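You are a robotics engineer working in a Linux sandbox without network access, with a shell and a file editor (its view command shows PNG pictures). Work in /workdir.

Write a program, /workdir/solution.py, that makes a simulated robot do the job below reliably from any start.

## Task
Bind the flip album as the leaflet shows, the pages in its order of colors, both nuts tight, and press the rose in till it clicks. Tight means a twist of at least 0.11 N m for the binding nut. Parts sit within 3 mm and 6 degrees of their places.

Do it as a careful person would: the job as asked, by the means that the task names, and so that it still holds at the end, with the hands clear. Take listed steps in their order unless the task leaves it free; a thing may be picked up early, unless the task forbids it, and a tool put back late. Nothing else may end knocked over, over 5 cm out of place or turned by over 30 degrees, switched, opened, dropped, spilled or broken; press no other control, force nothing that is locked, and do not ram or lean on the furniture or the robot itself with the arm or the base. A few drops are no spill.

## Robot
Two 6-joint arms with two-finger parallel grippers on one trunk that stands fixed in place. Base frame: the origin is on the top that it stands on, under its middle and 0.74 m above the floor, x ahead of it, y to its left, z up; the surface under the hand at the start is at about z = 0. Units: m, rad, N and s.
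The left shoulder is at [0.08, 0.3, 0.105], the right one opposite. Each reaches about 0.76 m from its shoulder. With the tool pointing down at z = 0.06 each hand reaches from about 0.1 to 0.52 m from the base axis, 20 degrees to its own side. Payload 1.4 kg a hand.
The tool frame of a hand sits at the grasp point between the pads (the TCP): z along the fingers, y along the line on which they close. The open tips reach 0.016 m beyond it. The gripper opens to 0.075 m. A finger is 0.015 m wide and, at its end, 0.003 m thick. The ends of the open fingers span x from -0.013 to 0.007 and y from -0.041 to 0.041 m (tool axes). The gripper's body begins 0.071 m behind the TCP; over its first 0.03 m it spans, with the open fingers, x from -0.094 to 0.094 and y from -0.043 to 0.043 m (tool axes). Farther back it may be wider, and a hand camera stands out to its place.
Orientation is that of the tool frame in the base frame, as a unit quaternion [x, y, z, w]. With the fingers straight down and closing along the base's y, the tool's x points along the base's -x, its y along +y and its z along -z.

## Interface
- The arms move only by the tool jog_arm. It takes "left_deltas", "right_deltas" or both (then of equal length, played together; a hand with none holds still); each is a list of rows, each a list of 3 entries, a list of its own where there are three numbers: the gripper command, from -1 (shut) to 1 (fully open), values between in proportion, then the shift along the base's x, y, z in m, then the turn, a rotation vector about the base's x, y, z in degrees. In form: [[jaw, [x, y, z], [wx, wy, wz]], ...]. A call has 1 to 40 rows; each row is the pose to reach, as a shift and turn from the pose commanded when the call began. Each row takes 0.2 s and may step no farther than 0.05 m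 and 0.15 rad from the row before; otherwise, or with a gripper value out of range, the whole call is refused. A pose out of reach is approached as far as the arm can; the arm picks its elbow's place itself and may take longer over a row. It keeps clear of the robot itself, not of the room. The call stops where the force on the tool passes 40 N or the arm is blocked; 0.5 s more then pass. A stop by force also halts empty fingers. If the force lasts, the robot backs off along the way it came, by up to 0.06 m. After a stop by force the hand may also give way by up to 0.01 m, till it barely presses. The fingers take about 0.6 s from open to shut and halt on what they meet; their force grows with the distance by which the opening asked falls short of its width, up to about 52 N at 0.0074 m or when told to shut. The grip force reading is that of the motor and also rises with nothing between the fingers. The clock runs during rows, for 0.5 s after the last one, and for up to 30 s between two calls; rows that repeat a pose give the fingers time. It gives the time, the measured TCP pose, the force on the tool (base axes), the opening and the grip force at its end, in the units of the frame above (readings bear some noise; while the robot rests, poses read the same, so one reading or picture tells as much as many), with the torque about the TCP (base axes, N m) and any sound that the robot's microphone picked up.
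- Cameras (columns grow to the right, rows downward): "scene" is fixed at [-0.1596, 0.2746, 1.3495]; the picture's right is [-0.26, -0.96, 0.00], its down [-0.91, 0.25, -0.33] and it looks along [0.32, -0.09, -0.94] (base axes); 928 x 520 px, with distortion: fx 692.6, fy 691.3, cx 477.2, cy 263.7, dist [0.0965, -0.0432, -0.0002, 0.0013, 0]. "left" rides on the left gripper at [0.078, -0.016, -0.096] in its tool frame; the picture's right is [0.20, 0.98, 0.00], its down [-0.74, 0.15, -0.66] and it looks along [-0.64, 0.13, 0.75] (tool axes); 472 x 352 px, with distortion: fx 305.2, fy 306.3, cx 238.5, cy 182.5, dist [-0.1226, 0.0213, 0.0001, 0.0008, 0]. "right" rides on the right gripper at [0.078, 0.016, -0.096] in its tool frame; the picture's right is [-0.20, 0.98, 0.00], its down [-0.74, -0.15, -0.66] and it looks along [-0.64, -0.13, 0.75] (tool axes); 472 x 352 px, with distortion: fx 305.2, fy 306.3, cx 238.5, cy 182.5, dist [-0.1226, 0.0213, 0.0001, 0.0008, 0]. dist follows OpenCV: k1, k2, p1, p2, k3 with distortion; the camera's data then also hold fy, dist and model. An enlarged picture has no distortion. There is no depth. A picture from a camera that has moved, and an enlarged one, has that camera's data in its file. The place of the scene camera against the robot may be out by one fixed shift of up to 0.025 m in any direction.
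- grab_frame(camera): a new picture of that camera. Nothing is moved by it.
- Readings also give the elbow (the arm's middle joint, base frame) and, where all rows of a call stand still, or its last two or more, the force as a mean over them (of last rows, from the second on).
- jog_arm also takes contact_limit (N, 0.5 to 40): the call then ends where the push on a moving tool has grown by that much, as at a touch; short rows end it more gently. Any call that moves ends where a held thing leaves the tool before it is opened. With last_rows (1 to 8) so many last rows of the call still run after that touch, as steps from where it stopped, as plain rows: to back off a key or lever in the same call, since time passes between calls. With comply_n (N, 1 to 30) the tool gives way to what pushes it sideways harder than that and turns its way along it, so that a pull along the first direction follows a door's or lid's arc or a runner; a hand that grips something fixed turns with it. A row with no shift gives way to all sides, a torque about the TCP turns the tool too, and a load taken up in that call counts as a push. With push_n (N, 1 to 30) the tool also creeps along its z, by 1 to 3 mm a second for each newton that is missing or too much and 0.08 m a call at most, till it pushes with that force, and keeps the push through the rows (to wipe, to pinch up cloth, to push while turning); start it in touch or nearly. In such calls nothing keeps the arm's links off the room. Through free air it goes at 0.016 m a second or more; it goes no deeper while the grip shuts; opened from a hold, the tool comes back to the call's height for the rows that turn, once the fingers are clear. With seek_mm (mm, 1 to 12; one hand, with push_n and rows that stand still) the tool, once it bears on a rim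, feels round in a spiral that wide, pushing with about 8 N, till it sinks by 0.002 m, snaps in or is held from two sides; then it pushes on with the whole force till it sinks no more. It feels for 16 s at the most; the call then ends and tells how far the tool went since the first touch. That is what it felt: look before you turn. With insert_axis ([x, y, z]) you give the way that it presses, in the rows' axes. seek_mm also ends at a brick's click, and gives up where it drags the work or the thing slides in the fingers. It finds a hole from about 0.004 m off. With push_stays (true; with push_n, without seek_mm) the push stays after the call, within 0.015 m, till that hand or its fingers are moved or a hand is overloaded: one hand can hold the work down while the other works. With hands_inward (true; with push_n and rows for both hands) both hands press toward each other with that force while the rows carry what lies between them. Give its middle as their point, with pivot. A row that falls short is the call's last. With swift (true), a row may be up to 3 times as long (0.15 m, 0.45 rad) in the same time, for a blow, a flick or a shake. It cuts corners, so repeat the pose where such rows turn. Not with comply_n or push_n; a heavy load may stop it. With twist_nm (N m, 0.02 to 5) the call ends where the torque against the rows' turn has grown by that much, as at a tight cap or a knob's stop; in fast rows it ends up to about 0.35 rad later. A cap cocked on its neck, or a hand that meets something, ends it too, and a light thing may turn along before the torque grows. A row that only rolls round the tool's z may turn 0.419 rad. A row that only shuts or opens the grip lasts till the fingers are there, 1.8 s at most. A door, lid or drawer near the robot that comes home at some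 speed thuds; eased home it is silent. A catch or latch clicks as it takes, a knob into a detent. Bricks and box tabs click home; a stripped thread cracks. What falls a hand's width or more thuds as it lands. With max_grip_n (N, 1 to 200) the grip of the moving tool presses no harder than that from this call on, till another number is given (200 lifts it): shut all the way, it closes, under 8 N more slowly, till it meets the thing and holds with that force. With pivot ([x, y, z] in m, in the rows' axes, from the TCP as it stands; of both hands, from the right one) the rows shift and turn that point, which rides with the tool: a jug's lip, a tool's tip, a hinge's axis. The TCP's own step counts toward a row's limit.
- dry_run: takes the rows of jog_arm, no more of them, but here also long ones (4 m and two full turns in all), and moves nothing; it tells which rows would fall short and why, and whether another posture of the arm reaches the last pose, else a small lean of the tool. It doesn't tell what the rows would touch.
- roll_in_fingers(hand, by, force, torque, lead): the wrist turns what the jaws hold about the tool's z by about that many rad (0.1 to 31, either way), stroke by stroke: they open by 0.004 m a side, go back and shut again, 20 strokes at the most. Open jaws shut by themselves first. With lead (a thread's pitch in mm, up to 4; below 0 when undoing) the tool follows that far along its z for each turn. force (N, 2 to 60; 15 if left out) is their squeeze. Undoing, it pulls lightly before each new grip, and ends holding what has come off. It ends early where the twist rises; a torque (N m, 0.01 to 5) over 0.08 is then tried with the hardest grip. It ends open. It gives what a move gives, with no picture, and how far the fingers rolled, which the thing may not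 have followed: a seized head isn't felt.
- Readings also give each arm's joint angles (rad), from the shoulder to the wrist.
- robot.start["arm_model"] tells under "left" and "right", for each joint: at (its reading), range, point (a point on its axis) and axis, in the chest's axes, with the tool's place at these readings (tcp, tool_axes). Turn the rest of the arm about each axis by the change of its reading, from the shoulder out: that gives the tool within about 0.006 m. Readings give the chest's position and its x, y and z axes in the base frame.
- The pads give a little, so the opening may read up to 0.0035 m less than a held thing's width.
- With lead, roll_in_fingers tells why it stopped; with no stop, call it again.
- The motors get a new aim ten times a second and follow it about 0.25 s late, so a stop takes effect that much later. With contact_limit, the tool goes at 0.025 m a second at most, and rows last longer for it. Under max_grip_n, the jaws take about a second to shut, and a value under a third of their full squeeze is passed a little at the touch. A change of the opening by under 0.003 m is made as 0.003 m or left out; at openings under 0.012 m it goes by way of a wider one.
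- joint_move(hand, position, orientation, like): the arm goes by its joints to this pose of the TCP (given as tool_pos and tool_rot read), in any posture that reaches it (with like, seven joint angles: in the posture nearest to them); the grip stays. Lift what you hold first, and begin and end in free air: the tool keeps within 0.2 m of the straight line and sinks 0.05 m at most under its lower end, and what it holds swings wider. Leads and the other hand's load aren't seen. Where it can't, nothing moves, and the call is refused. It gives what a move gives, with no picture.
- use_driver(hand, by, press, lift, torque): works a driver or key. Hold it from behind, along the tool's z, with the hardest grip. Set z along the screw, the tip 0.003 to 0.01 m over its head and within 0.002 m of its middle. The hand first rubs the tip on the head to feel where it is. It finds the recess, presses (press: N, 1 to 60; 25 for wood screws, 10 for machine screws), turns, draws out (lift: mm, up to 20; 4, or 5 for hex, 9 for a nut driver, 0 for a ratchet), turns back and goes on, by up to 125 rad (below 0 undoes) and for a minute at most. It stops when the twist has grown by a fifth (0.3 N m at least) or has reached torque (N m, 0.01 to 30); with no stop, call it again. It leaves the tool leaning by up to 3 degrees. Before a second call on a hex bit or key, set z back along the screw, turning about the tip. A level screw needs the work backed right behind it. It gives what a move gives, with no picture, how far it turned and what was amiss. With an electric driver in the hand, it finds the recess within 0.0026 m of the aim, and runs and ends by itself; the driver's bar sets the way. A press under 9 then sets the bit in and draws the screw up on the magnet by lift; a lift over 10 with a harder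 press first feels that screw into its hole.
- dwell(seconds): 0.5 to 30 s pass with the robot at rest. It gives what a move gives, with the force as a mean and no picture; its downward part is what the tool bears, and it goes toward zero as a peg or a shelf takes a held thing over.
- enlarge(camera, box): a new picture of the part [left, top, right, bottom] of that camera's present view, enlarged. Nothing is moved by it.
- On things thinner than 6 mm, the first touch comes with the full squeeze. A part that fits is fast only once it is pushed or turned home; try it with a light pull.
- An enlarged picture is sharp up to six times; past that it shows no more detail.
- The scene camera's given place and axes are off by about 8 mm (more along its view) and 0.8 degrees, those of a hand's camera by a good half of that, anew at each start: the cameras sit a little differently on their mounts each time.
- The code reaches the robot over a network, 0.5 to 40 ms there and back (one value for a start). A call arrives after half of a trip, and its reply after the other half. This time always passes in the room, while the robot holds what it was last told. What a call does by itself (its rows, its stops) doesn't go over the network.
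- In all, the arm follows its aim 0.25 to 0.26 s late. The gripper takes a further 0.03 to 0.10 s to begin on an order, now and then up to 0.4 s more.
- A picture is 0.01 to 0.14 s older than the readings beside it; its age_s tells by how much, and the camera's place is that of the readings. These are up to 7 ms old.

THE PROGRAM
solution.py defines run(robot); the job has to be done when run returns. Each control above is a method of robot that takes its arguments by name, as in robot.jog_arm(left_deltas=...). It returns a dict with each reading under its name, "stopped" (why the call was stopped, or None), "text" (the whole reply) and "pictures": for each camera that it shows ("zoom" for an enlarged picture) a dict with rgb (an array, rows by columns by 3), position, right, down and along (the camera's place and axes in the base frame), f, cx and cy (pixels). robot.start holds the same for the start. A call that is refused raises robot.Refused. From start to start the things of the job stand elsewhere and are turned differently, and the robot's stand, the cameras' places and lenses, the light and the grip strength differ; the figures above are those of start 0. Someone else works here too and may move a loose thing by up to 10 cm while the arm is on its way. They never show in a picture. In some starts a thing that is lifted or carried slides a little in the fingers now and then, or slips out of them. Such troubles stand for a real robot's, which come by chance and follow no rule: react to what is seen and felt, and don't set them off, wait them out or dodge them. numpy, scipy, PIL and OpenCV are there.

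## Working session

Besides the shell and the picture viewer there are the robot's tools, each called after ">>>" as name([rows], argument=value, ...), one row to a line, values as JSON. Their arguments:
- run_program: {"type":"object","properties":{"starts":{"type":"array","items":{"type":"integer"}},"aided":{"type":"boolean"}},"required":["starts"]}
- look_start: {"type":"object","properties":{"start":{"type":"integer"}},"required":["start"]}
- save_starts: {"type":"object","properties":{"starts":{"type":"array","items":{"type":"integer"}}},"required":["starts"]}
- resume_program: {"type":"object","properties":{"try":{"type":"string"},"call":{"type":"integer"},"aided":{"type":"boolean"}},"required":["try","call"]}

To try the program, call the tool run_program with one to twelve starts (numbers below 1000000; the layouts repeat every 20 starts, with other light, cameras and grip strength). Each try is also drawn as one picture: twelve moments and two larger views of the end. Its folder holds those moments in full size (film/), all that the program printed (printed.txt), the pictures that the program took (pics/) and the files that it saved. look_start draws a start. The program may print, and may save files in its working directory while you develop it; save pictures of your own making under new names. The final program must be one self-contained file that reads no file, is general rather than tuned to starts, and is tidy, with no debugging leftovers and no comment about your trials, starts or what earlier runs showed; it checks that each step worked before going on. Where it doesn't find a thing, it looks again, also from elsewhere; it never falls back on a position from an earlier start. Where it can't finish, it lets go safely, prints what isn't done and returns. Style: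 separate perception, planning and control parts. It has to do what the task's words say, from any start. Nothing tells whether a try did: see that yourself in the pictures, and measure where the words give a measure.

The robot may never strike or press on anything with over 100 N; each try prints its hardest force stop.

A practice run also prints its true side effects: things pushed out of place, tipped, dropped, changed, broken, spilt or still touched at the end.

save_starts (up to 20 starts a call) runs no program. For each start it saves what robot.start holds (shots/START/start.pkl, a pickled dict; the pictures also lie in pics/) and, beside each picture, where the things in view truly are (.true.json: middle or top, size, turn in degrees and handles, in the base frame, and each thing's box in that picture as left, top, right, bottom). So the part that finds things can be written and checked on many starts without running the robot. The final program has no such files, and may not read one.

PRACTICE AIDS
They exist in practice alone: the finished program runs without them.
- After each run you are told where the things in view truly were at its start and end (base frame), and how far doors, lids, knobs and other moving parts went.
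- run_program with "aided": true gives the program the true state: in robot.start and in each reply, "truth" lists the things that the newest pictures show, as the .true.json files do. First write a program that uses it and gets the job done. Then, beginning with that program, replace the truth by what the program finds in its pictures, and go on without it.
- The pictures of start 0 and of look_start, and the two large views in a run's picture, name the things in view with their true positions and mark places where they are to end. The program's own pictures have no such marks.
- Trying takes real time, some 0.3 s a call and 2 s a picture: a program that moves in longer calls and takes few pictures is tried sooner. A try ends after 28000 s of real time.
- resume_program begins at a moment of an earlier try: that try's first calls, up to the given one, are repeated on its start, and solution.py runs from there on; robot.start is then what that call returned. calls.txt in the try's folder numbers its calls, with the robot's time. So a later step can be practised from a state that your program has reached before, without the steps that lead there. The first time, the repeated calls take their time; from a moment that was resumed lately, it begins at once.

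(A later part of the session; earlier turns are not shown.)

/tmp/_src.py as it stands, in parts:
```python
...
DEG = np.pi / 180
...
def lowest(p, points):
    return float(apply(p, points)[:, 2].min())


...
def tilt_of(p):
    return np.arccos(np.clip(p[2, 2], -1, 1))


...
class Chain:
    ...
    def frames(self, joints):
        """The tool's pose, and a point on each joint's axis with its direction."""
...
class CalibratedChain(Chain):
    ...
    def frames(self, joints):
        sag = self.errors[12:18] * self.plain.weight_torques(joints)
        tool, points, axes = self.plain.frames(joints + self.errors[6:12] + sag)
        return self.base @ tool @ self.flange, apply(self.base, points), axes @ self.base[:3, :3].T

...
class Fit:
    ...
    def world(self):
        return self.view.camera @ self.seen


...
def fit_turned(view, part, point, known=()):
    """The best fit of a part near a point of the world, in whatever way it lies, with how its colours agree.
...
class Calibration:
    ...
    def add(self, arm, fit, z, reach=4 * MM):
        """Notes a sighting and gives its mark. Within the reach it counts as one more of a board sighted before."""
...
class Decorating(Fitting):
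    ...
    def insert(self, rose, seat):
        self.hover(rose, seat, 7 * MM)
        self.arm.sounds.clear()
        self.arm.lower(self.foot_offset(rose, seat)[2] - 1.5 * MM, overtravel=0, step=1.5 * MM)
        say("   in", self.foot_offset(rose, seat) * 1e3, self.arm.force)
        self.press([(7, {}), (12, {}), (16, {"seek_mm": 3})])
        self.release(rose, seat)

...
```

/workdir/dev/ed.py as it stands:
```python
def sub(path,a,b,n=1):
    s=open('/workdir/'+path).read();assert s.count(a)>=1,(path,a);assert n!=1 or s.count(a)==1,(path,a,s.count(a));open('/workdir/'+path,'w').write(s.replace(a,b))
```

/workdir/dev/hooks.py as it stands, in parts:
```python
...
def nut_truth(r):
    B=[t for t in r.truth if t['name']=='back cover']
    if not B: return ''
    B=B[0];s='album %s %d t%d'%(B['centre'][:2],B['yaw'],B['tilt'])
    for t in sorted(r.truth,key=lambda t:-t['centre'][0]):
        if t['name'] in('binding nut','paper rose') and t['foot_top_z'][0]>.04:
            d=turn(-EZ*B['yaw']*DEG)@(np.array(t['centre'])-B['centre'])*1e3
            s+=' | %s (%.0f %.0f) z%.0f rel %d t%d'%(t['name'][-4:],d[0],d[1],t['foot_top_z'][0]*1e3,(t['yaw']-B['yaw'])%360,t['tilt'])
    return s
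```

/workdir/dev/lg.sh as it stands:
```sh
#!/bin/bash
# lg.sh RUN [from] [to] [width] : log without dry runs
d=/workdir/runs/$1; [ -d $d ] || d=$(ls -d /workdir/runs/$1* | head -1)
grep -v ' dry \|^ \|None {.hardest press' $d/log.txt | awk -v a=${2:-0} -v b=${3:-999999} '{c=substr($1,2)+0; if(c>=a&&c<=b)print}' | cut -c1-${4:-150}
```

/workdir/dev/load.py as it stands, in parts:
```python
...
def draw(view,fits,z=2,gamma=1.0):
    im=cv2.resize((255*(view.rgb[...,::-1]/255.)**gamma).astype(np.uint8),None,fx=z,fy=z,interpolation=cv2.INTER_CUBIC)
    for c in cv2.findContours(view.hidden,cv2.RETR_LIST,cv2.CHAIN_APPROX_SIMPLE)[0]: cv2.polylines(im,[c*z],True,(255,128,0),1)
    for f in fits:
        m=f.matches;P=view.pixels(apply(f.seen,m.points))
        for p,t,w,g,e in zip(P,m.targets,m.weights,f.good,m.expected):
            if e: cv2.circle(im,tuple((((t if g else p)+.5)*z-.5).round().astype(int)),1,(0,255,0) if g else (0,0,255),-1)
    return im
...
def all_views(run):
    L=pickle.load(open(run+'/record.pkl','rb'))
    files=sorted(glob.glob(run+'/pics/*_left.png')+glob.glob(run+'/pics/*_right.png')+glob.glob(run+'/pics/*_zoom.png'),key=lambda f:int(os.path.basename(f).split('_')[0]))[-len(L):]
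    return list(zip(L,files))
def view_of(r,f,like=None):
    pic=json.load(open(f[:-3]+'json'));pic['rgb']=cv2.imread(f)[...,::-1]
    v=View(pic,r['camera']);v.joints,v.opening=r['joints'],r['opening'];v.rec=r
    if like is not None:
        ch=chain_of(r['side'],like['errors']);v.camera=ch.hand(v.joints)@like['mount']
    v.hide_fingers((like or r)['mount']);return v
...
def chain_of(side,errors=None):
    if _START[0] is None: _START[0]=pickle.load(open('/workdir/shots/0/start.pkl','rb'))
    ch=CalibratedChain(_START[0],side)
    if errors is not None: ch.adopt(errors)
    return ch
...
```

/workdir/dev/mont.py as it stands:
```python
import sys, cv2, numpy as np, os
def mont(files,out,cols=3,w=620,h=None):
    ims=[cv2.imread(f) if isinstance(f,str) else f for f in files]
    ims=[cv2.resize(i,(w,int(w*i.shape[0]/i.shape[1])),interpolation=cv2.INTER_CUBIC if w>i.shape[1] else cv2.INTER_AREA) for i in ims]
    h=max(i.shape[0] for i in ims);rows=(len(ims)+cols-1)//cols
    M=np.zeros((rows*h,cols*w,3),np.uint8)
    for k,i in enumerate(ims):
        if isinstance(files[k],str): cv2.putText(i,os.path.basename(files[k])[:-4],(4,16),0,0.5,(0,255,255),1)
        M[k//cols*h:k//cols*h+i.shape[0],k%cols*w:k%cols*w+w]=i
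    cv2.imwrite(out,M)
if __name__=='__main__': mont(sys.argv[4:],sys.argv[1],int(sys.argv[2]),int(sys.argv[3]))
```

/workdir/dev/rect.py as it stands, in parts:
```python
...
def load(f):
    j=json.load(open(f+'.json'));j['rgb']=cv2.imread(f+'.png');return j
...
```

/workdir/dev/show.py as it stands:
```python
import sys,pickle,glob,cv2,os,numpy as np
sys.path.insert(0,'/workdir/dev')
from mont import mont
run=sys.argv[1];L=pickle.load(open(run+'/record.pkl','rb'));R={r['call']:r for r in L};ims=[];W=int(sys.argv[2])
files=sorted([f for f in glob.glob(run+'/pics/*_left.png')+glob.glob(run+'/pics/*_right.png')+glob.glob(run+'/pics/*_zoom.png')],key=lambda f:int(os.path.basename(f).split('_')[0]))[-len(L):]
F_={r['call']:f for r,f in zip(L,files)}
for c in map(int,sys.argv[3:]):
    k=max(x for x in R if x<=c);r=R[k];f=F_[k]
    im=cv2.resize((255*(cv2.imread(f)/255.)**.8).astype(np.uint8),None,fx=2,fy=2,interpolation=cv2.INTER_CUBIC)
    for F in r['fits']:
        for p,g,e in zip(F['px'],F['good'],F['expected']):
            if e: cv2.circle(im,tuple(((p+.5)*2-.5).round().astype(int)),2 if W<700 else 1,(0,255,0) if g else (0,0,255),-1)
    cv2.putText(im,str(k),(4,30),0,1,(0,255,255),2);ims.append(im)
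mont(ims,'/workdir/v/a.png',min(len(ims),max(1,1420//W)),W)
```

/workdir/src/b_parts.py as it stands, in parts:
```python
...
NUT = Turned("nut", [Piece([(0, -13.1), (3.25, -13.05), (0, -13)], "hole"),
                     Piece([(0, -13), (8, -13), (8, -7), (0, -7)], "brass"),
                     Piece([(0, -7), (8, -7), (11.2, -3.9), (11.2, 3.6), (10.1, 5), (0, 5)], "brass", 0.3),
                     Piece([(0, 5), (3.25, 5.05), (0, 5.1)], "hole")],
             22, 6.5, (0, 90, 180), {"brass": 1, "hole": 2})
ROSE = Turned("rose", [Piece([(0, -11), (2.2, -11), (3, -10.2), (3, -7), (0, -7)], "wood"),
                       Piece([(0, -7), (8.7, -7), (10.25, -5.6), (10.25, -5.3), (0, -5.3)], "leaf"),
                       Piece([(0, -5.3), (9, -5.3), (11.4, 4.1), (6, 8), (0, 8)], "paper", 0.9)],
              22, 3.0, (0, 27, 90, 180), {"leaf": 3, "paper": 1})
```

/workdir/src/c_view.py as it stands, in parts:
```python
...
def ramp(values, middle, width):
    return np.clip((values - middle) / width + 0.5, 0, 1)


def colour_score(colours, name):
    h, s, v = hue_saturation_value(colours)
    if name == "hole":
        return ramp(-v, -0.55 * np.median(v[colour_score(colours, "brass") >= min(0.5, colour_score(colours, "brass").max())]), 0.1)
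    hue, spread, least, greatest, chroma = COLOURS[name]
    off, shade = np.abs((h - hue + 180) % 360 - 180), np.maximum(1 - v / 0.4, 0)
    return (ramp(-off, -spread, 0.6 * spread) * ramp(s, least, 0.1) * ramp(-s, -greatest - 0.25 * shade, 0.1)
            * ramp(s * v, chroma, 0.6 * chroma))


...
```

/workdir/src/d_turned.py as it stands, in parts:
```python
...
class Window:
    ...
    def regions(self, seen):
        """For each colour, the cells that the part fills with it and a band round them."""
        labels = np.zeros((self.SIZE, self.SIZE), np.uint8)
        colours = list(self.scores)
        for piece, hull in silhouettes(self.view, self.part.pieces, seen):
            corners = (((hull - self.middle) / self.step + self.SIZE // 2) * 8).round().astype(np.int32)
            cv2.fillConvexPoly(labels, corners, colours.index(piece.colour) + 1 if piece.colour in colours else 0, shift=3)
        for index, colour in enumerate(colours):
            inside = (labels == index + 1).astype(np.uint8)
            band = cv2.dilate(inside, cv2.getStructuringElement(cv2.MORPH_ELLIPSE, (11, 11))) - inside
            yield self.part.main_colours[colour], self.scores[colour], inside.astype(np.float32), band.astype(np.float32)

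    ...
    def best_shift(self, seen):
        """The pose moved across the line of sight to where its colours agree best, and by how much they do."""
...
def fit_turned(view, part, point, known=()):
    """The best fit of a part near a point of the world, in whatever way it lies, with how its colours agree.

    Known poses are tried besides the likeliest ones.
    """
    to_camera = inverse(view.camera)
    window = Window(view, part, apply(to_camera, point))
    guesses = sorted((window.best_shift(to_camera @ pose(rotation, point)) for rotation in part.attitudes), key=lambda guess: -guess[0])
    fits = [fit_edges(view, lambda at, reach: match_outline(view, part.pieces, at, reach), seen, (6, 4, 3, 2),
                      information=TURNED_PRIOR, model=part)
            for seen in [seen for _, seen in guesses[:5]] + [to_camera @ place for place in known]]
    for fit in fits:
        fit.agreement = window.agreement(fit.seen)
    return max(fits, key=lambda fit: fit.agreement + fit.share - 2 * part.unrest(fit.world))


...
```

View /workdir/v/b.png

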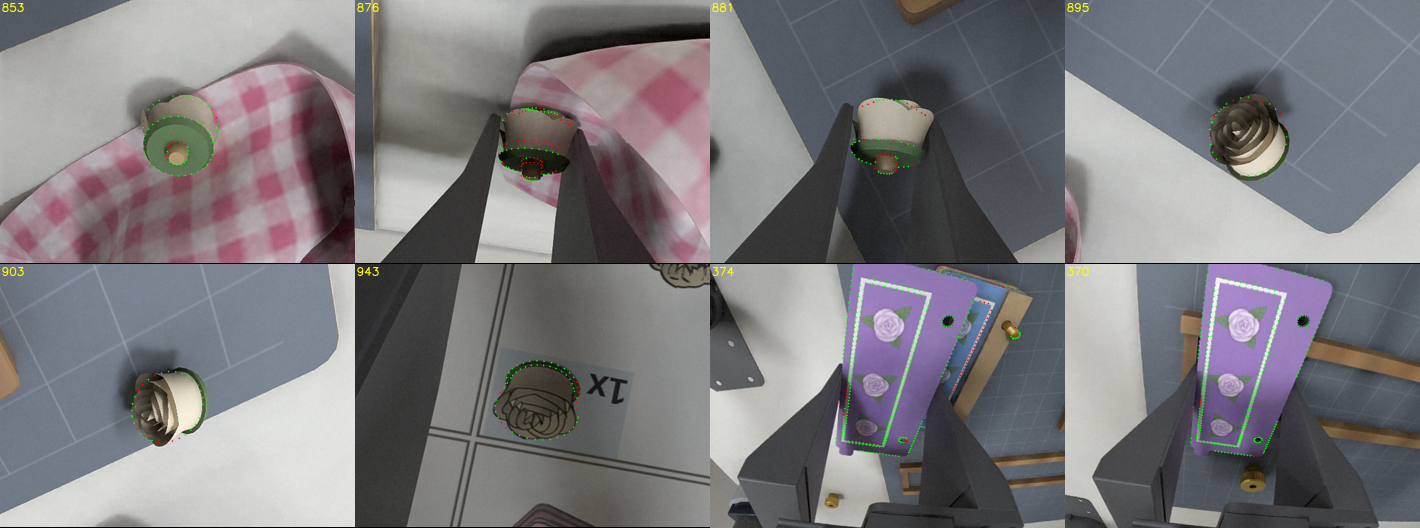

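View /workdir/v/a.png

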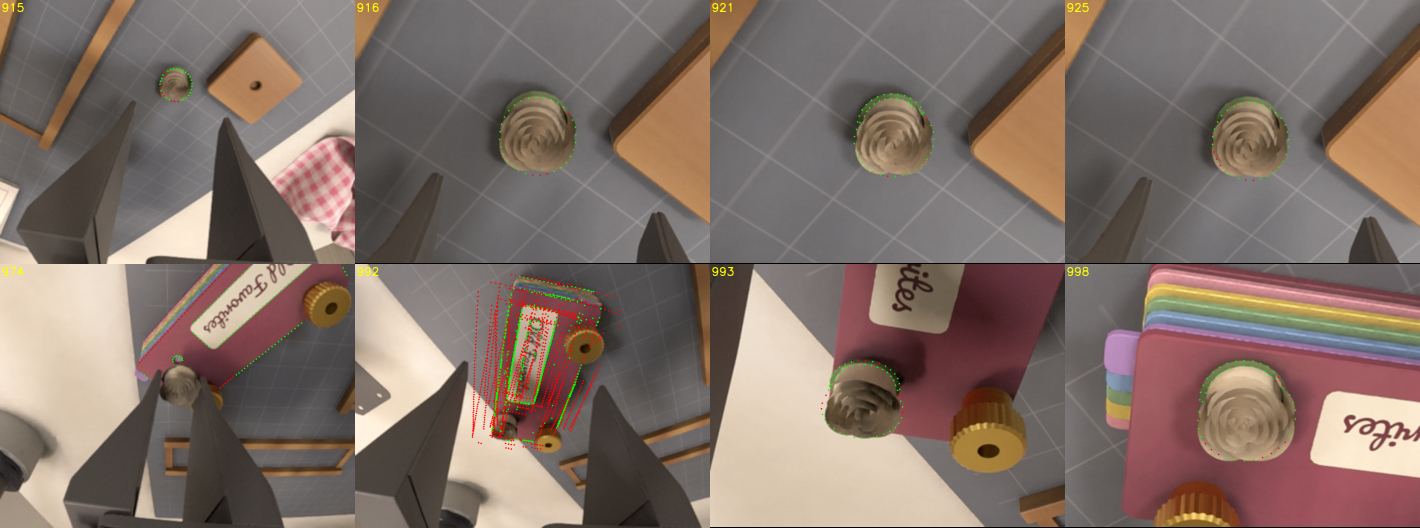

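```bash
cd /workdir && cat > dev/t6.py <<'E'
exec(open('/workdir/dev/load.py').read())
ch=chain_of('right');j=np.array([1.726,-0.471,2.091,1.388,1.583,0.124]);print(ch.plain.frames(j)[1]*1e3)
for s in (4,8,3):
    L=pickle.load(open('runs/039_start%d/record.pkl'%s,'rb'));p=None
    for r in L:
        B=[t for t in r['truth'] if t['name']=='back cover']
        if B:
            k=(B[0]['centre'][:2],B[0]['yaw'])
            if k!=p and r['call']<470: print(r['call'],np.round(np.array(k[0])*1e3).astype(int),int(k[1]),end='; ')
            p=k
    print()
E
python3 dev/t6.py; python3 dev/show.py runs/039_start4 470 438 444 450 
```

```text
[[  60.   -300.2    64.2 ]
 [  56.88 -280.44  105.1 ]
 [  75.38 -398.8   340.35]
 [  37.15 -154.13  388.21]
 [  29.59 -105.68  320.12]
 [  35.31 -139.63  279.87]]
3 [142 178] 19; 172 [143 177] 20; 176 [275 173] -121; 187 [274 175] -121; 210 [272 176] -121; 245 [272 176] -120; 271 [270 177] -120; 324 [272 176] -118; 330 [273 176] -117; 395 [271 177] -117; 422 [271 177] -118; 450 [268 178] -118; 
3 [215 177] 5; 123 [222 220] -116; 133 [222 221] -116; 163 [218 223] -116; 176 [219 223] -116; 
3 [179 131] 152; 112 [268 167] -123; 123 [269 166] -123; 149 [266 168] -122; 160 [267 168] -122; 293 [263 170] -121; 350 [261 172] -121; 398 [259 173] -121; 
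```

View /workdir/v/a.png

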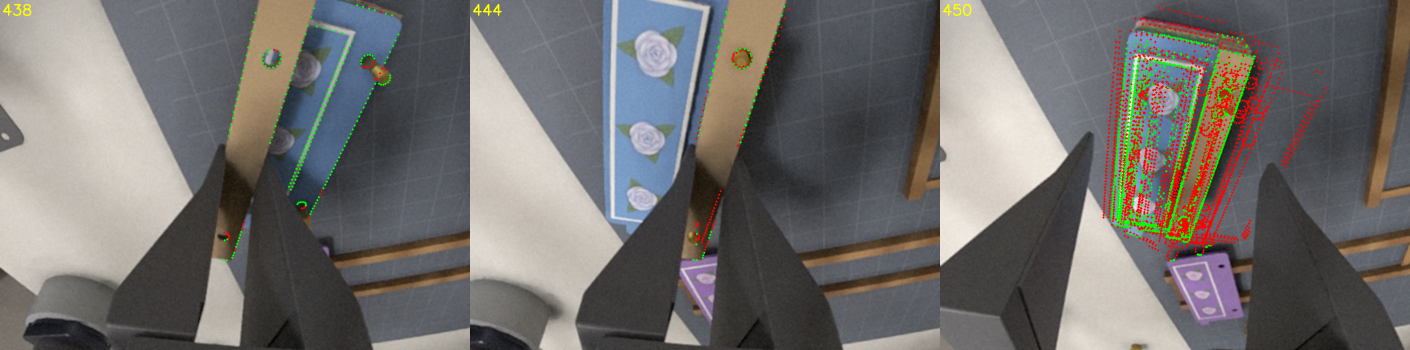

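```bash
cd /workdir && grep -h -B1 -A2 PRESS runs/039_start{2,3,4,6}/log.txt | grep 'layer\|PRESS' | cut -c1-100; for s in 2 3 4 6; do dev/lg.sh 039_start$s | grep -A2 PRESS | grep layer | cut -c1-100; done
cat > dev/mkbench.py <<'E'
exec(open('/workdir/dev/load.py').read())
B=[]
for run in sorted(glob.glob('runs/0[1-9]*_start*')):
    if not os.path.exists(run+'/record.pkl'): continue
    try: A=all_views(run)
    except Exception as e: continue
    for r,f in A:
        if 'zoom' not in f or not r.get('truth'): continue
        for F in r['fits']:
            if F['name'] in('nut','rose'):
                T=[t for t in r['truth'] if t['name'].endswith(F['name']) and np.linalg.norm((np.array(t['centre'])-F['start'])[:2])<.028]
                B.append((run,r['call'],f,{k:v for k,v in r.items() if k not in('fits','truth','jpg')},F['name'],F['start'],T[0] if T else None))
pickle.dump(B,open('/tmp/bench.pkl','wb'))
from collections import Counter
print(len(B),Counter((b[4],None if b[6] is None else int(round(b[6]['tilt']/15)*15)) for b in B))
E
python3 dev/mkbench.py
```

```text
c136 layer spacer 0.8527 128 [-0.8 -0.8 2.5 -0.8 -0.2 1.4] 0.7296
c136 PRESS spacer
c147 layer spacer 0.8584 127 [-0.4 -0.7 2.1 -0.4 -0.1 1.2] 0.6417
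c149 layer spacer 0.8775 127 [-1.2 -0.8 3.2 -1.2 -0.1 1.6] 1.021
c149 PRESS spacer
c160 layer spacer 0.8787 130 [-1.2 -0.9 2.7 -1.3 -0.2 1.5] 0.7931
c160 PRESS spacer
c171 layer spacer 0.8434 128 [-1.2 -0.5 2.4 -1.2 0.3 1.4] 0.8373
c330 layer spacer 0.8097 124 [-0 -0.4 21.5 -0.8 -0 9.6] 7.63
c330 PRESS spacer
c342 layer spacer 0.8491 127 [-1.3 -0 0.6 -1.3 0.1 0.6] 0.2477
c296 layer spacer 0.8766 132 [-0.8 0.4 3.1 -0.8 0.8 2.1] 1.002
c296 PRESS spacer
c307 layer spacer 0.847 129 [-0.4 0.5 1.2 -0.4 0.5 0.8] 0.291
c147 layer spacer 0.8584 127 [-0.4 -0.7 2.1 -0.4 -0.1 1.2] 0.6417
c160 layer spacer 0.8787 130 [-1.2 -0.9 2.7 -1.3 -0.2 1.5] 0.7931
c171 layer spacer 0.8434 128 [-1.2 -0.5 2.4 -1.2 0.3 1.4] 0.8373
c342 layer spacer 0.8491 127 [-1.3 -0 0.6 -1.3 0.1 0.6] 0.2477
c307 layer spacer 0.847 129 [-0.4 0.5 1.2 -0.4 0.5 0.8] 0.291
259 Counter({('nut', 0): 119, ('rose', 0): 63, ('rose', 180): 28, ('nut', 60): 20, ('rose', None): 8, ('rose', 30): 7, ('nut', 90): 7, ('nut', None): 3, ('rose', 60): 2, ('nut', 75): 1, ('nut', 180): 1})
```

```bash
cd /workdir && cat > dev/bench.py <<'E'
exec(open('/workdir/dev/load.py').read())
from multiprocessing import Pool
B=pickle.load(open('/tmp/bench.pkl','rb'))
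def one(b):
    run,call,f,r,name,start,T=b
    v=view_of(r,f);part=NUT if name=='nut' else ROSE
    F=fit_turned(v,part,start)
    return (F.share,F.count,F.agreement,tilt_of(F.world)/DEG,lowest(F.world,part.points)*1e3,F.world[:3,3]*1e3)
if __name__=='__main__':
    sel=[b for b in B if len(sys.argv)<2 or b[4]==sys.argv[1]]
    R=Pool(2).map(one,sel);bad=0
    for b,o in zip(sel,R):
        T=b[6];clear=o[0]>.68 and o[2]>.42 and o[1]>30
        wrong=T is None or abs(T['tilt']-o[3])>14
        if wrong==clear:
            bad+=1;print('WRONG ' if wrong else 'unclear',b[0][5:],b[1],b[4],T and T['tilt'],'sh %.2f n %d ag %.2f tilt %.0f low %.0f'%o[:5])
    print(bad,'of',len(sel))
E
time python3 dev/bench.py
```

```text
unclear 035_start12 1026 nut 0 sh 0.63 n 41 ag 0.60 tilt 0 low 52
unclear 035_start12 1030 nut 0 sh 0.60 n 28 ag 0.70 tilt 7 low 45
unclear 035_start12 1034 nut 0 sh 0.49 n 27 ag 0.68 tilt 7 low 43
unclear 035_start12 1038 nut 0 sh 0.67 n 45 ag 0.64 tilt 1 low 53
unclear 035_start12 1086 nut 0 sh 0.66 n 40 ag 0.60 tilt 1 low 54
unclear 035_start12 1090 nut 0 sh 0.59 n 31 ag 0.75 tilt 6 low 44
unclear 035_start12 1094 nut 0 sh 0.64 n 41 ag 0.65 tilt 1 low 50
unclear 035_start12 1098 nut 0 sh 0.59 n 36 ag 0.73 tilt 3 low 49
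unclear 035_start12 1141 nut 0 sh 0.67 n 38 ag 0.66 tilt 1 low 53
unclear 035_start12 1145 nut 0 sh 0.45 n 24 ag 0.73 tilt 6 low 46
unclear 035_start12 1149 nut 0 sh 0.59 n 33 ag 0.72 tilt 4 low 45
unclear 035_start12 1153 nut 0 sh 0.62 n 34 ag 0.71 tilt 6 low 44
unclear 035_start12 1160 nut 0 sh 0.59 n 40 ag 0.69 tilt 3 low 51
unclear 035_start12 1173 nut 0 sh 0.41 n 22 ag 0.77 tilt 7 low 40
unclear 035_start12 1177 nut 0 sh 0.65 n 23 ag 0.78 tilt 8 low 47
unclear 035_start12 1238 nut 0 sh 0.46 n 26 ag 0.75 tilt 8 low 34
unclear 039_start1 483 nut 0 sh 0.59 n 40 ag 0.63 tilt 1 low 53
unclear 039_start1 677 nut 0 sh 0.97 n 61 ag 0.41 tilt 0 low 54
unclear 039_start11 2767 rose 180 sh 0.57 n 48 ag 0.64 tilt 179 low 2
unclear 039_start11 2803 rose 180 sh 0.63 n 51 ag 0.67 tilt 179 low 2
unclear 039_start2 473 nut 0 sh 0.64 n 44 ag 0.61 tilt 1 low 53
unclear 039_start3 611 nut 0 sh 0.58 n 39 ag 0.55 tilt 0 low 53
unclear 039_start3 779 nut 0 sh 0.86 n 54 ag 0.40 tilt 1 low 54
unclear 039_start3 993 rose 0 sh 0.85 n 49 ag 0.33 tilt 4 low 48
unclear 039_start6 550 nut 0 sh 0.59 n 40 ag 0.63 tilt 1 low 52
unclear 039_start7 416 nut 90 sh 0.57 n 39 ag 0.67 tilt 93 low 0
unclear 039_start7 417 nut 90 sh 0.62 n 41 ag 0.70 tilt 93 low 0
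unclear 039_start7 425 nut 90 sh 0.64 n 42 ag 0.69 tilt 92 low 0
unclear 039_start7 488 nut 0 sh 0.64 n 44 ag 0.60 tilt 0 low 52
unclear 039_start9 869 rose 176 sh 0.62 n 50 ag 0.73 tilt 176 low 2
WRONG  039_start9 943 rose None sh 0.84 n 49 ag 0.61 tilt 16 low 26
31 of 259
real	0m16.807s
user	0m32.199s
sys	0m0.423s
```

```bash
cd /workdir && python3 - <<'E'
import sys;sys.path.insert(0,'dev')
from ed import sub
sub('dev/bench.py',"clear=o[0]>.68 and o[2]>.42 and o[1]>30","clear=o[0]+o[2]>1.15 and o[1]>21")
sub('dev/bench.py',"if wrong==clear:","if wrong or not clear:")
sub('dev/bench.py',"'WRONG ' if wrong else 'unclear'","('WRONG ' if clear else 'wrong') if wrong else 'unclear'")
E
python3 dev/bench.py; python3 - <<'E'
import sys;sys.path.insert(0,'dev')
from ed import sub
sub('src/d_turned.py','''            band = cv2.dilate(inside, cv2.getStructuringElement(cv2.MORPH_ELLIPSE, (11, 11))) - inside
''','''            around = (labels > 0).astype(np.uint8) if colour == "leaf" else inside
            band = cv2.dilate(around, cv2.getStructuringElement(cv2.MORPH_ELLIPSE, (11, 11))) - inside
''')
E
echo; python3 dev/bench.py rose
```

```text
wrong 025_start12 762 nut None sh 0.09 n 8 ag -1.00 tilt 91 low -1
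wrong 035_start12 1169 nut None sh 0.44 n 25 ag 0.55 tilt 11 low 14
WRONG  035_start12 1201 nut None sh 0.86 n 55 ag 0.34 tilt 11 low 10
WRONG  039_start0 159 rose 0 sh 0.88 n 28 ag 0.90 tilt 29 low 3
wrong 039_start0 163 rose None sh 0.41 n 24 ag 0.17 tilt 27 low -1
wrong 039_start0 164 rose None sh 0.52 n 17 ag 0.45 tilt 20 low -9
wrong 039_start0 168 rose None sh 0.17 n 22 ag 0.15 tilt 26 low -4
wrong 039_start11 1336 rose None sh 0.25 n 6 ag -0.15 tilt 24 low 1
WRONG  039_start3 82 rose 0 sh 0.84 n 27 ag 0.83 tilt 28 low 3
wrong 039_start3 83 rose None sh 0.47 n 21 ag 0.47 tilt 31 low -1
unclear 039_start3 611 nut 0 sh 0.58 n 39 ag 0.55 tilt 0 low 53
WRONG  039_start3 916 rose 0 sh 0.88 n 28 ag 0.81 tilt 25 low 3
WRONG  039_start3 917 rose 0 sh 0.94 n 30 ag 0.82 tilt 25 low 3
WRONG  039_start3 925 rose 0 sh 0.84 n 27 ag 0.82 tilt 27 low 2
WRONG  039_start3 926 rose 0 sh 0.81 n 26 ag 0.81 tilt 27 low 3
WRONG  039_start3 934 rose 0 sh 0.88 n 28 ag 0.84 tilt 27 low 3
WRONG  039_start3 935 rose 0 sh 0.88 n 28 ag 0.86 tilt 28 low 3
WRONG  039_start3 939 rose 0 sh 0.84 n 27 ag 0.84 tilt 29 low 2
WRONG  039_start3 947 rose 0 sh 0.84 n 27 ag 0.85 tilt 29 low 3
WRONG  039_start3 948 rose 0 sh 0.84 n 27 ag 0.85 tilt 29 low 3
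WRONG  039_start3 952 rose 0 sh 0.84 n 27 ag 0.83 tilt 28 low 3
wrong 039_start6 421 nut 90 sh 0.33 n 21 ag 0.63 tilt 3 low 0
wrong 039_start6 453 nut 65 sh 0.29 n 14 ag 0.66 tilt 89 low 13
wrong 039_start6 454 nut 65 sh 0.33 n 17 ag 0.71 tilt 88 low 5
wrong 039_start6 462 nut 65 sh 0.35 n 23 ag 0.68 tilt 88 low 12
wrong 039_start6 463 nut 65 sh 0.29 n 20 ag 0.65 tilt 91 low 3
wrong 039_start6 471 nut 65 sh 0.26 n 18 ag 0.65 tilt 94 low 3
wrong 039_start6 472 nut 65 sh 0.24 n 20 ag 0.63 tilt 92 low -4
wrong 039_start6 480 nut 65 sh 0.26 n 15 ag 0.67 tilt 89 low 5
wrong 039_start6 481 nut 65 sh 0.29 n 22 ag 0.59 tilt 94 low -5
wrong 039_start6 489 nut 65 sh 0.32 n 23 ag 0.52 tilt 90 low 11
wrong 039_start6 490 nut 65 sh 0.29 n 20 ag 0.65 tilt 93 low 4
wrong 039_start6 498 nut 65 sh 0.25 n 20 ag 0.50 tilt 91 low 11
wrong 039_start6 499 nut 65 sh 0.30 n 22 ag 0.66 tilt 95 low 2
WRONG  039_start7 926 rose 0 sh 0.81 n 26 ag 0.87 tilt 27 low 2
WRONG  039_start7 927 rose 0 sh 0.84 n 27 ag 0.88 tilt 27 low 2
wrong 039_start9 848 rose 176 sh 0.09 n 8 ag -0.57 tilt 28 low 13
wrong 039_start9 849 rose None sh 0.24 n 10 ag 0.33 tilt 92 low 10
wrong 039_start9 857 rose 176 sh 0.13 n 10 ag -0.56 tilt 26 low 3
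WRONG  039_start9 895 rose 67 sh 0.71 n 28 ag 0.76 tilt 32 low -3
wrong 039_start9 896 rose None sh 0.31 n 10 ag 0.65 tilt 25 low 32
WRONG  039_start9 903 rose 67 sh 0.80 n 26 ag 0.69 tilt 31 low -14
WRONG  039_start9 943 rose None sh 0.84 n 49 ag 0.61 tilt 16 low 26
43 of 259

wrong 039_start0 163 rose None sh 0.41 n 24 ag 0.17 tilt 27 low -1
wrong 039_start0 164 rose None sh 0.52 n 17 ag 0.45 tilt 20 low -9
wrong 039_start0 168 rose None sh 0.17 n 22 ag 0.15 tilt 26 low -4
wrong 039_start11 1336 rose None sh 0.25 n 6 ag -0.15 tilt 24 low 1
wrong 039_start3 83 rose None sh 0.47 n 21 ag 0.47 tilt 31 low -1
WRONG  039_start3 998 rose 0 sh 0.72 n 23 ag 0.65 tilt 27 low 13
wrong 039_start9 848 rose 176 sh 0.09 n 8 ag -0.57 tilt 28 low 13
wrong 039_start9 849 rose None sh 0.24 n 10 ag 0.33 tilt 92 low 10
wrong 039_start9 857 rose 176 sh 0.13 n 10 ag -0.56 tilt 26 low 3
WRONG  039_start9 895 rose 67 sh 0.71 n 28 ag 0.55 tilt 32 low -3
wrong 039_start9 896 rose None sh 0.31 n 10 ag 0.65 tilt 25 low 32
WRONG  039_start9 903 rose 67 sh 0.67 n 34 ag 0.48 tilt 35 low -6
WRONG  039_start9 943 rose None sh 0.84 n 49 ag 0.61 tilt 16 low 26
13 of 108
```

```bash
cd /workdir && python3 - <<'E'
import pickle,glob
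from collections import Counter
S=set()
for run in sorted(glob.glob('runs/0[1-9]*_start*/record.pkl')):
    try: L=pickle.load(open(run,'rb'))
    except Exception: continue
    for r in L:
        for t in r.get('truth') or []:
            if t['name'] in('binding nut','paper rose') and t['tilt']>3: S.add((t['name'][-4:],t['tilt'],tuple(t['centre']),run[5:16]))
print(sorted(S))
import sys;sys.path.insert(0,'dev')
from ed import sub
sub('src/b_parts.py','22, 6.5, (0, 90, 180)','22, 6.5, (0, 65, 90, 180)')
sub('src/b_parts.py','22, 3.0, (0, 27, 90, 180)','22, 3.0, (0, 27, 67, 90, 180)')
E
python3 dev/bench.py | grep -v None
```

```text
[(' nut', 5, (0.288, 0.211, 0.062), '032_start12'), (' nut', 9, (0.238, 0.061, 0.054), '039_start6/'), (' nut', 10, (0.321, 0.181, 0.058), '036_start12'), (' nut', 10, (0.322, 0.181, 0.058), '036_start12'), (' nut', 17, (0.268, 0.062, 0.034), '039_start7/'), (' nut', 55, (0.329, 0.165, 0.042), '032_start12'), (' nut', 65, (0.235, 0.077, 0.017), '039_start6/'), (' nut', 70, (0.236, 0.079, 0.016), '039_start6/'), (' nut', 72, (0.336, -0.183, 0.01), '020_start20'), (' nut', 72, (0.336, -0.183, 0.01), '021_start40'), (' nut', 72, (0.336, -0.183, 0.01), '039_start0/'), (' nut', 75, (0.337, 0.165, 0.027), '032_start12'), (' nut', 90, (0.225, -0.243, 0.011), '020_start26'), (' nut', 90, (0.225, -0.243, 0.011), '021_start46'), (' nut', 90, (0.225, -0.243, 0.011), '039_start6/'), (' nut', 90, (0.308, 0.085, 0.017), '039_start7/'), (' nut', 90, (0.31, 0.084, 0.017), '039_start7/'), (' nut', 90, (0.515, -0.34, 0.011), '020_start34'), (' nut', 90, (0.515, -0.34, 0.011), '021_start54'), (' nut', 180, (0.286, 0.041, 0.015), '039_start2/'), ('rose', 8, (0.23, 0.143, 0.081), '039_start1/'), ('rose', 8, (0.369, 0.484, 0.029), '024_start12'), ('rose', 8, (0.386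, 0.514, 0.016), '039_start1/'), ('rose', 17, (0.333, 0.433, 0.016), '024_start12'), ('rose', 26, (0.359, 0.362, 0.029), '039_start4/'), ('rose', 26, (0.361, 0.361, 0.029), '039_start4/'), ('rose', 26, (0.361, 0.362, 0.029), '039_start4/'), ('rose', 26, (0.362, 0.36, 0.029), '039_start4/'), ('rose', 26, (0.362, 0.361, 0.029), '039_start4/'), ('rose', 26, (0.363, 0.361, 0.029), '039_start4/'), ('rose', 26, (0.364, 0.361, 0.029), '039_start4/'), ('rose', 27, (0.336, 0.399, 0.016), '020_start34'), ('rose', 27, (0.336, 0.399, 0.016), '021_start54'), ('rose', 27, (0.359, 0.364, 0.029), '020_start24'), ('rose', 27, (0.359, 0.364, 0.029), '021_start44'), ('rose', 27, (0.359, 0.364, 0.029), '039_start4/'), ('rose', 67, (0.247, 0.588, 0.017), '039_start9/'), ('rose', 104, (0.251, 0.58, 0.041), '039_start9/'), ('rose', 170, (0.176, 0.473, 0.031), '039_start11'), ('rose', 176, (0.323, 0.648, 0.011), '020_start29'), ('rose', 176, (0.323, 0.648, 0.011), '021_start49'), ('rose', 176, (0.323, 0.648, 0.011), '039_start9/'), ('rose', 177, (0.172, 0.462, 0.03), '039_start11'), ('rose', 178, (0.176, 0.476, 0.031), '039_start11'), ('rose', 179, (0.172, 0.472, 0.031), '039_start11'), ('rose', 179, (0.324, 0.651, 0.011), '039_start9/'), ('rose', 180, (0.171, 0.474, 0.01), '039_start11'), ('rose', 180, (0.172, 0.462, 0.01), '039_start11'), ('rose', 180, (0.173, 0.462, 0.01), '039_start11'), ('rose', 180, (0.173, 0.473, 0.01), '039_start11'), ('rose', 180, (0.174, 0.463, 0.01), '039_start11'), ('rose', 180, (0.174, 0.474, 0.01), '039_start11'), ('rose', 180, (0.175, 0.474, 0.01), '039_start11'), ('rose', 180, (0.176, 0.468, 0.01), '039_start11'), ('rose', 180, (0.176, 0.469, 0.01), '039_start11'), ('rose', 180, (0.176, 0.475, 0.01), '039_start11'), ('rose', 180, (0.177, 0.475, 0.01), '039_start11'),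 ('rose', 180, (0.198, 0.168, 0.016), '039_start3/')]
unclear 039_start3 611 nut 0 sh 0.58 n 39 ag 0.55 tilt 0 low 53
WRONG  039_start3 998 rose 0 sh 0.72 n 23 ag 0.65 tilt 27 low 13
wrong 039_start6 421 nut 90 sh 0.27 n 22 ag 0.62 tilt 66 low -1
unclear 039_start6 453 nut 65 sh 0.28 n 21 ag 0.66 tilt 65 low 6
unclear 039_start6 480 nut 65 sh 0.34 n 25 ag 0.65 tilt 65 low 5
wrong 039_start9 848 rose 176 sh 0.09 n 8 ag -0.57 tilt 28 low 13
wrong 039_start9 857 rose 176 sh 0.13 n 10 ag -0.56 tilt 26 low 3
18 of 259
```

```bash
cd /workdir && sed -i 's/22, 6.5, (0, 65, 90, 180)/22, 6.5, (0, 70, 90, 180)/' src/b_parts.py && cat > dev/t7.py <<'E'
exec(open('/workdir/dev/load.py').read())
B=pickle.load(open('/tmp/bench.pkl','rb'));ims=[]
for b in B:
    if (b[0][5:],b[1]) in [('039_start6',c) for c in (421,453,480,462)]+[('039_start3',611),('039_start7',416),('039_start9',895),('039_start3',998)]:
        run,call,f,r,name,start,T=b;v=view_of(r,f);F=fit_turned(v,NUT if name=='nut' else ROSE,start);print(run,call,F.share,F.agreement,tilt_of(F.world)/DEG);ims.append(draw(v,[F],1,.7))
mont(ims,'v/a.png',4,355)
E
python3 dev/t7.py; dev/lg.sh 039_start6 410 520 130 | head -30
```

```text
runs/039_start3 611 0.5806451612903226 0.5528321862220764 0.4821720546663476
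runs/039_start3 998 0.71875 0.6483485102653503 27.387612373293518
runs/039_start6 421 0.31867639528929853 0.6324412822723389 174.92922227715349
runs/039_start6 453 0.29477124183006537 0.6636632084846497 89.17000740040102
runs/039_start6 462 1.0 0.6058797836303711 64.5005609469002
runs/039_start6 480 0.262037037037037 0.6685535907745361 88.99426387515966
runs/039_start7 416 0.5748106060606061 0.6723304986953735 92.83933910233311
runs/039_start9 895 0.8784829721362228 0.6107348203659058 68.02508456389069
c421 close nut 0.9545 50 0.5294 [0.2282 -0.2467 0.0113] 89.89 0.05509
c426 grip nut 72.25 0.0211 14.1 (0.3 0.2 0.2 | -0.0 0.0 0.1)
c428 held 0.6338 20 (0.2 -0.1 -0.1 | 0.3 1.6 0.0)
c428 held 0.6338 20 (0.2 -0.1 -0.1 | 0.3 1.3 0.0)
c428    moved (0.2 -0.1 -0.0 | 0.3 1.6 0.0)
c429 rearrange nut right [0.24 0.06 0.0142] 49.89 9.889
c433 held 0.8684 26 (-0.1 -0.2 -0.7 | -0.6 -0.6 -0.0)
c433    moved (0.0 -0.1 -0.0 | -0.6 -0.6 -0.0)
c444 close nut 0.8958 63 0.7822 [0.2382 0.0804 0.0196] 65.37 6.89
c453 close nut 0.2948 14 0.6637 [0.2381 0.0844 0.0242] 89.17 12.92
c454 close nut 0.3258 17 0.7085 [0.2418 0.0795 0.0164] 88.49 5.15
c458 close nut 0.9885 57 0.7404 [0.2395 0.0784 0.018] 65.53 5.355
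c462 close nut 0.355 23 0.6774 [0.2382 0.0846 0.0231] 88.06 11.74
c463 close nut 0.2916 20 0.6515 [0.2433 0.0785 0.0147] 90.87 3.419
c467 close nut 0.9655 55 0.7324 [0.2393 0.078 0.0177] 65.66 5.086
c471 close nut 0.259 18 0.6547 [0.2432 0.0787 0.0148] 93.95 3.329
c472 close nut 0.2372 20 0.6274 [0.2488 0.0723 0.0072] 92.3 -4.118
c476 close nut 0.9514 55 0.7525 [0.2387 0.0786 0.0171] 65.54 4.403
c480 close nut 0.262 15 0.6686 [0.2417 0.0798 0.0167] 88.99 5.437
c481 close nut 0.2878 22 0.5901 [0.2494 0.0716 0.0063] 94.19 -5.119
c485 close nut 0.9885 57 0.7405 [0.2392 0.0781 0.0182] 65.55 5.571
c489 close nut 0.3179 23 0.5185 [0.2375 0.0814 0.0225] 90.47 11.25
c490 close nut 0.295 20 0.6485 [0.2428 0.0793 0.0154] 92.94 3.998
c494 close nut 0.977 56 0.7474 [0.2391 0.078 0.0181] 65.56 5.465
c498 close nut 0.2453 20 0.5006 [0.2378 0.0812 0.0221] 90.56 10.84
c499 close nut 0.302 22 0.6593 [0.244 0.0781 0.0133] 95.24 1.806
c503 close nut 0.9885 57 0.751 [0.2392 0.0781 0.0182] 65.55 5.497
c507 close nut 0.9778 53 0.6595 [0.2401 0.0785 0.0181] 65.6 5.434
c511 grip nut 55.75 0.0211 11.3 (0.7 0.4 0.1 | 0.2 -0.0 -0.0)
c513 held 0.9739 34 (-0.5 0.0 0.6 | -0.4 -4.3 0.0)
```

View /workdir/v/a.png

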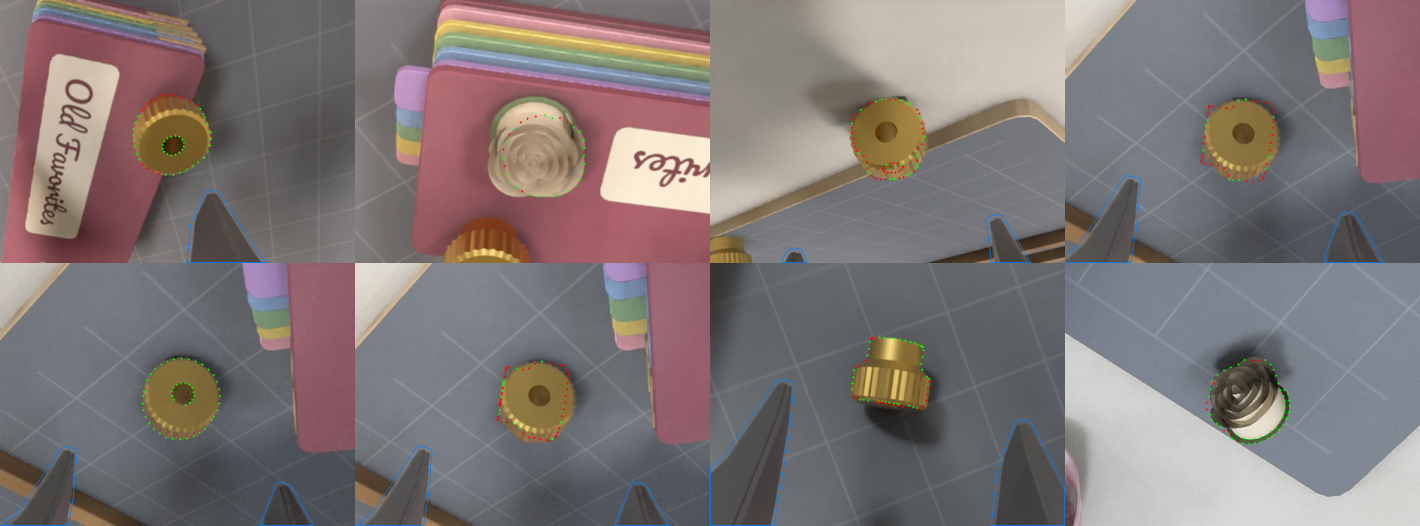

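```bash
cd /workdir && python3 - <<'E'
import sys;sys.path.insert(0,'dev')
from ed import sub
sub('src/c_view.py','ramp(-v, -0.55 * np.median','ramp(-v, -0.68 * np.median')
sub('src/d_turned.py','''            for seen in [seen for _, seen in guesses[:5]] + [to_camera @ place for place in known]]''','''            for _, seen in guesses[:7] + [window.best_shift(to_camera @ place) for place in known]]''')
E
python3 dev/bench.py | grep -v None; python3 - <<'E'
import pickle,numpy as np
for s,lo in ((3,970),(1,825),(6,960),(10,935),(7,1150)):
    L=pickle.load(open('runs/039_start%d/record.pkl'%s,'rb'))
    for r in L:
        if lo<r['call']<lo+32:
            T={t['name']:t for t in r['truth']}
            if 'front cover' in T and 'paper rose' in T:
                F,R=T['front cover'],T['paper rose'];a=np.radians(F['yaw']);d=(np.array(R['centre'])-F['centre'])*1e3
                print(s,r['call'],np.round([d[0]*np.cos(a)+d[1]*np.sin(a),d[1]*np.cos(a)-d[0]*np.sin(a)],1),R['foot_top_z'],R['tilt'],F['centre'],F['yaw'])
print([t for t in L[-1]['truth']+L[20]['truth']+L[2]['truth'] if t['name'] in('project board','rose holder','spacer rest','page rest')][:5])
E
python3 -c "
import json,glob
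d=json.load(open(glob.glob('/workdir/shots/3/pics/*scene.true.json')[0]));d=d if isinstance(d,list) else d['things']
for t in d:
    if t['name'] not in ('album page','spacer strip'): print({k:v for k,v in t.items() if k in('name','centre','size','yaw')})"
```

```text
wrong 035_start12 1238 nut 0 sh 0.54 n 39 ag 0.58 tilt 71 low 32
wrong 039_start9 848 rose 176 sh 0.09 n 8 ag -0.57 tilt 28 low 13
wrong 039_start9 857 rose 176 sh 0.13 n 10 ag -0.56 tilt 26 low 3
14 of 259
3 974 [ 38.3 -10.5] [0.069, 0.089] 0 [0.259, 0.168, 0.047] -131.0
3 975 [ 38.3 -10.5] [0.069, 0.089] 0 [0.259, 0.168, 0.047] -131.0
3 992 [ 39.2 -17.6] [0.049, 0.068] 0 [0.26, 0.168, 0.047] -131.0
3 993 [ 39.2 -17.6] [0.049, 0.068] 0 [0.26, 0.168, 0.047] -131.0
3 997 [ 39.2 -17.6] [0.049, 0.068] 0 [0.26, 0.168, 0.047] -131.0
3 998 [ 39.2 -17.6] [0.049, 0.068] 0 [0.26, 0.168, 0.047] -131.0
1 828 [ 34.3 -11.8] [0.069, 0.092] 8 [0.262, 0.16, 0.047] -133.0
1 829 [ 34.3 -11.8] [0.069, 0.092] 8 [0.262, 0.16, 0.047] -133.0
1 844 [40.7 -9.9] [0.045, 0.065] 0 [0.264, 0.16, 0.047] -133.0
1 845 [40.7 -9.9] [0.045, 0.065] 0 [0.264, 0.16, 0.047] -133.0
1 848 [40.7 -9.9] [0.045, 0.065] 0 [0.264, 0.16, 0.047] -133.0
1 849 [40.7 -9.9] [0.045, 0.065] 0 [0.264, 0.16, 0.047] -133.0
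6 964 [ 35.6 -13.3] [0.07, 0.09] 2 [0.256, 0.17, 0.047] -133.0
6 965 [ 35.6 -13.3] [0.07, 0.09] 2 [0.256, 0.17, 0.047] -133.0
6 980 [ 40.  -10.6] [0.045, 0.065] 0 [0.256, 0.17, 0.047] -133.0
6 981 [ 40.  -10.6] [0.045, 0.065] 0 [0.256, 0.17, 0.047] -133.0
6 984 [ 40.  -10.6] [0.045, 0.065] 0 [0.256, 0.17, 0.047] -133.0
6 985 [ 40.  -10.6] [0.045, 0.065] 0 [0.256, 0.17, 0.047] -133.0
10 937 [ 35.7 -11.7] [0.07, 0.09] 1 [0.27, 0.171, 0.047] -120.0
10 938 [ 35.7 -11.7] [0.07, 0.09] 1 [0.27, 0.171, 0.047] -120.0
10 955 [ 40.6 -10.2] [0.045, 0.065] 0 [0.272, 0.169, 0.047] -116.0
10 956 [ 40.6 -10.2] [0.045, 0.065] 0 [0.272, 0.169, 0.047] -116.0
10 959 [ 40.6 -10.2] [0.045, 0.065] 0 [0.272, 0.169, 0.047] -116.0
10 960 [ 40.6 -10.2] [0.045, 0.065] 0 [0.272, 0.169, 0.047] -116.0
7 1154 [ 40.  -10.6] [0.071, 0.091] 1 [0.254, 0.181, 0.047] -133.0
7 1155 [ 40.  -10.6] [0.071, 0.091] 1 [0.254, 0.181, 0.047] -133.0
7 1173 [40.  -9.2] [0.045, 0.065] 0 [0.254, 0.181, 0.047] -133.0
7 1174 [40.  -9.2] [0.045, 0.065] 0 [0.254, 0.181, 0.047] -133.0
7 1177 [40.  -9.2] [0.045, 0.065] 0 [0.254, 0.181, 0.047] -133.0
7 1178 [40.  -9.2] [0.045, 0.065] 0 [0.254, 0.181, 0.047] -133.0
[{'name': 'spacer rest', 'centre': [0.424, 0.174, 0.011], 'size': [0.2, 0.07, 0.009], 'yaw': -90.0, 'tilt': 0, 'foot_top_z': [0.006, 0.015]}, {'name': 'page rest', 'centre': [0.329, 0.359, 0.011], 'size': [0.07, 0.25, 0.009], 'yaw': -90.0, 'tilt': 0, 'foot_top_z': [0.006, 0.015]}, {'name': 'page rest', 'centre': [0.328, -0.011, 0.011], 'size': [0.07, 0.25, 0.009], 'yaw': -90.0, 'tilt': 0, 'foot_top_z': [0.006, 0.015]}]
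{'name': 'back cover', 'centre': [0.179, 0.131, 0.032], 'size': [0.13, 0.056, 0.053], 'yaw': 152.0}
{'name': 'front cover', 'centre': [0.337, 0.351, 0.017], 'size': [0.13, 0.056, 0.004], 'yaw': -90.0}
{'name': 'binding nut', 'centre': [0.271, -0.162, 0.015], 'size': [0.022, 0.022, 0.018], 'yaw': -56.0}
{'name': 'binding nut', 'centre': [0.189, -0.178, 0.015], 'size': [0.022, 0.022, 0.018], 'yaw': 178.0}
{'name': 'paper rose', 'centre': [0.332, 0.437, 0.016], 'size': [0.022, 0.022, 0.019], 'yaw': 60.0}
{'name': 'page rest', 'centre': [0.337, 0.351, 0.011], 'size': [0.07, 0.25, 0.009], 'yaw': -90.0}
```

```bash
cd /workdir && python3 - <<'E'
import pickle,numpy as np
for s in (0,1,3,9):
    L=pickle.load(open('runs/039_start%d/record.pkl'%s,'rb'));T={}
    for r in L:
        for t in r['truth']: T.setdefault(t['name'],t)
    print(s,[(k,T[k]['centre'],T[k]['size'],T[k]['yaw']) for k in T if k not in('album page','spacer strip','back cover','front cover','binding nut','paper rose','page rest')])
E
grep -n "def is_bare" -B1 -A22 src/c_view.py; grep -n "def clutter" -A14 src/c_view.py; cat src/a_geometry.py | grep "^def "
```

```text
97-
98:    def is_bare(self, points):
99-        """Whether the picture shows one plain surface at all these points."""
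100-        pixels = self.project(points)
101-        brightness = self.sample(pixels[:, None])[:, 0].mean(1)
102-        return self.shows(pixels).all() and self.clutter(points).max() < 0.5 and brightness.max() < 1.7 * brightness.min()
103-
104-    def hide_fingers(self, mount):
105-        self.hidden[:] = 0
106-        pieces = [on_finger(section_corners(FINGER_SECTIONS[index:index + 2]), side, self.opening)
107-                  for index in range(len(FINGER_SECTIONS) - 1) for side in (-1, 1)]
108-        for piece in pieces + [PALM]:
109-            self.hide(apply(inverse(mount), piece))
110-
111-
112-def edge_profiles(view, pixels, normals, reach):
113-    """Colours across edges in steps of half a pixel, from 3 pixels before the reach to 3 beyond it."""
114-    steps = np.arange(-reach - 3, reach + 3.01, 0.5)
115-    along = np.c_[-normals[:, 1], normals[:, 0]]
116-    grid = (pixels[:, None, None] + steps[None, :, None, None] * normals[:, None, None]
117-            + np.array([-1, 0, 1])[None, None, :, None] * along[:, None, None])
118-    return view.sample(grid).mean(2)
119-
120-
92:    def clutter(self, points):
93-        """For each point: 0 where the picture shows bare table or mat behind it, 1 where it shows something coloured."""
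94-        pixels = self.project(points)
95-        _, saturation, value = hue_saturation_value(self.sample(pixels[:, None])[:, 0])
96-        return np.where(self.shows(pixels), ramp(saturation, 0.38, 0.1) * ramp(saturation * value, 0.07, 0.04), 0.4)
97-
98-    def is_bare(self, points):
99-        """Whether the picture shows one plain surface at all these points."""
100-        pixels = self.project(points)
101-        brightness = self.sample(pixels[:, None])[:, 0].mean(1)
102-        return self.shows(pixels).all() and self.clutter(points).max() < 0.5 and brightness.max() < 1.7 * brightness.min()
103-
104-    def hide_fingers(self, mount):
105-        self.hidden[:] = 0
106-        pieces = [on_finger(section_corners(FINGER_SECTIONS[index:index + 2]), side, self.opening)
def turn(vector):
def turn_vector(rotation):
def pose(rotation=None, position=(0, 0, 0)):
def flat_pose(x, y, z, yaw):
def inverse(p):
def apply(p, points):
def lowest(p, points):
def shifted(p, offset):
def raised(p, height):
def pose_from(vector):
def pose_vector(p):
def between(a, b, part):
def gap_between(a, b, lever=0.04):
def nearest_rotation(matrix):
def yaw_of(p):
def tilt_of(p):
def levelled(p, z=None):
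def wrap(angle):
def unit(vector):
def length(vector):
def skew(v):
def adjoint(p):
def pose_information(*spreads):Traceback (most recent call last):
  File "<stdin>", line 6, in <module>
KeyError: 'size'
```

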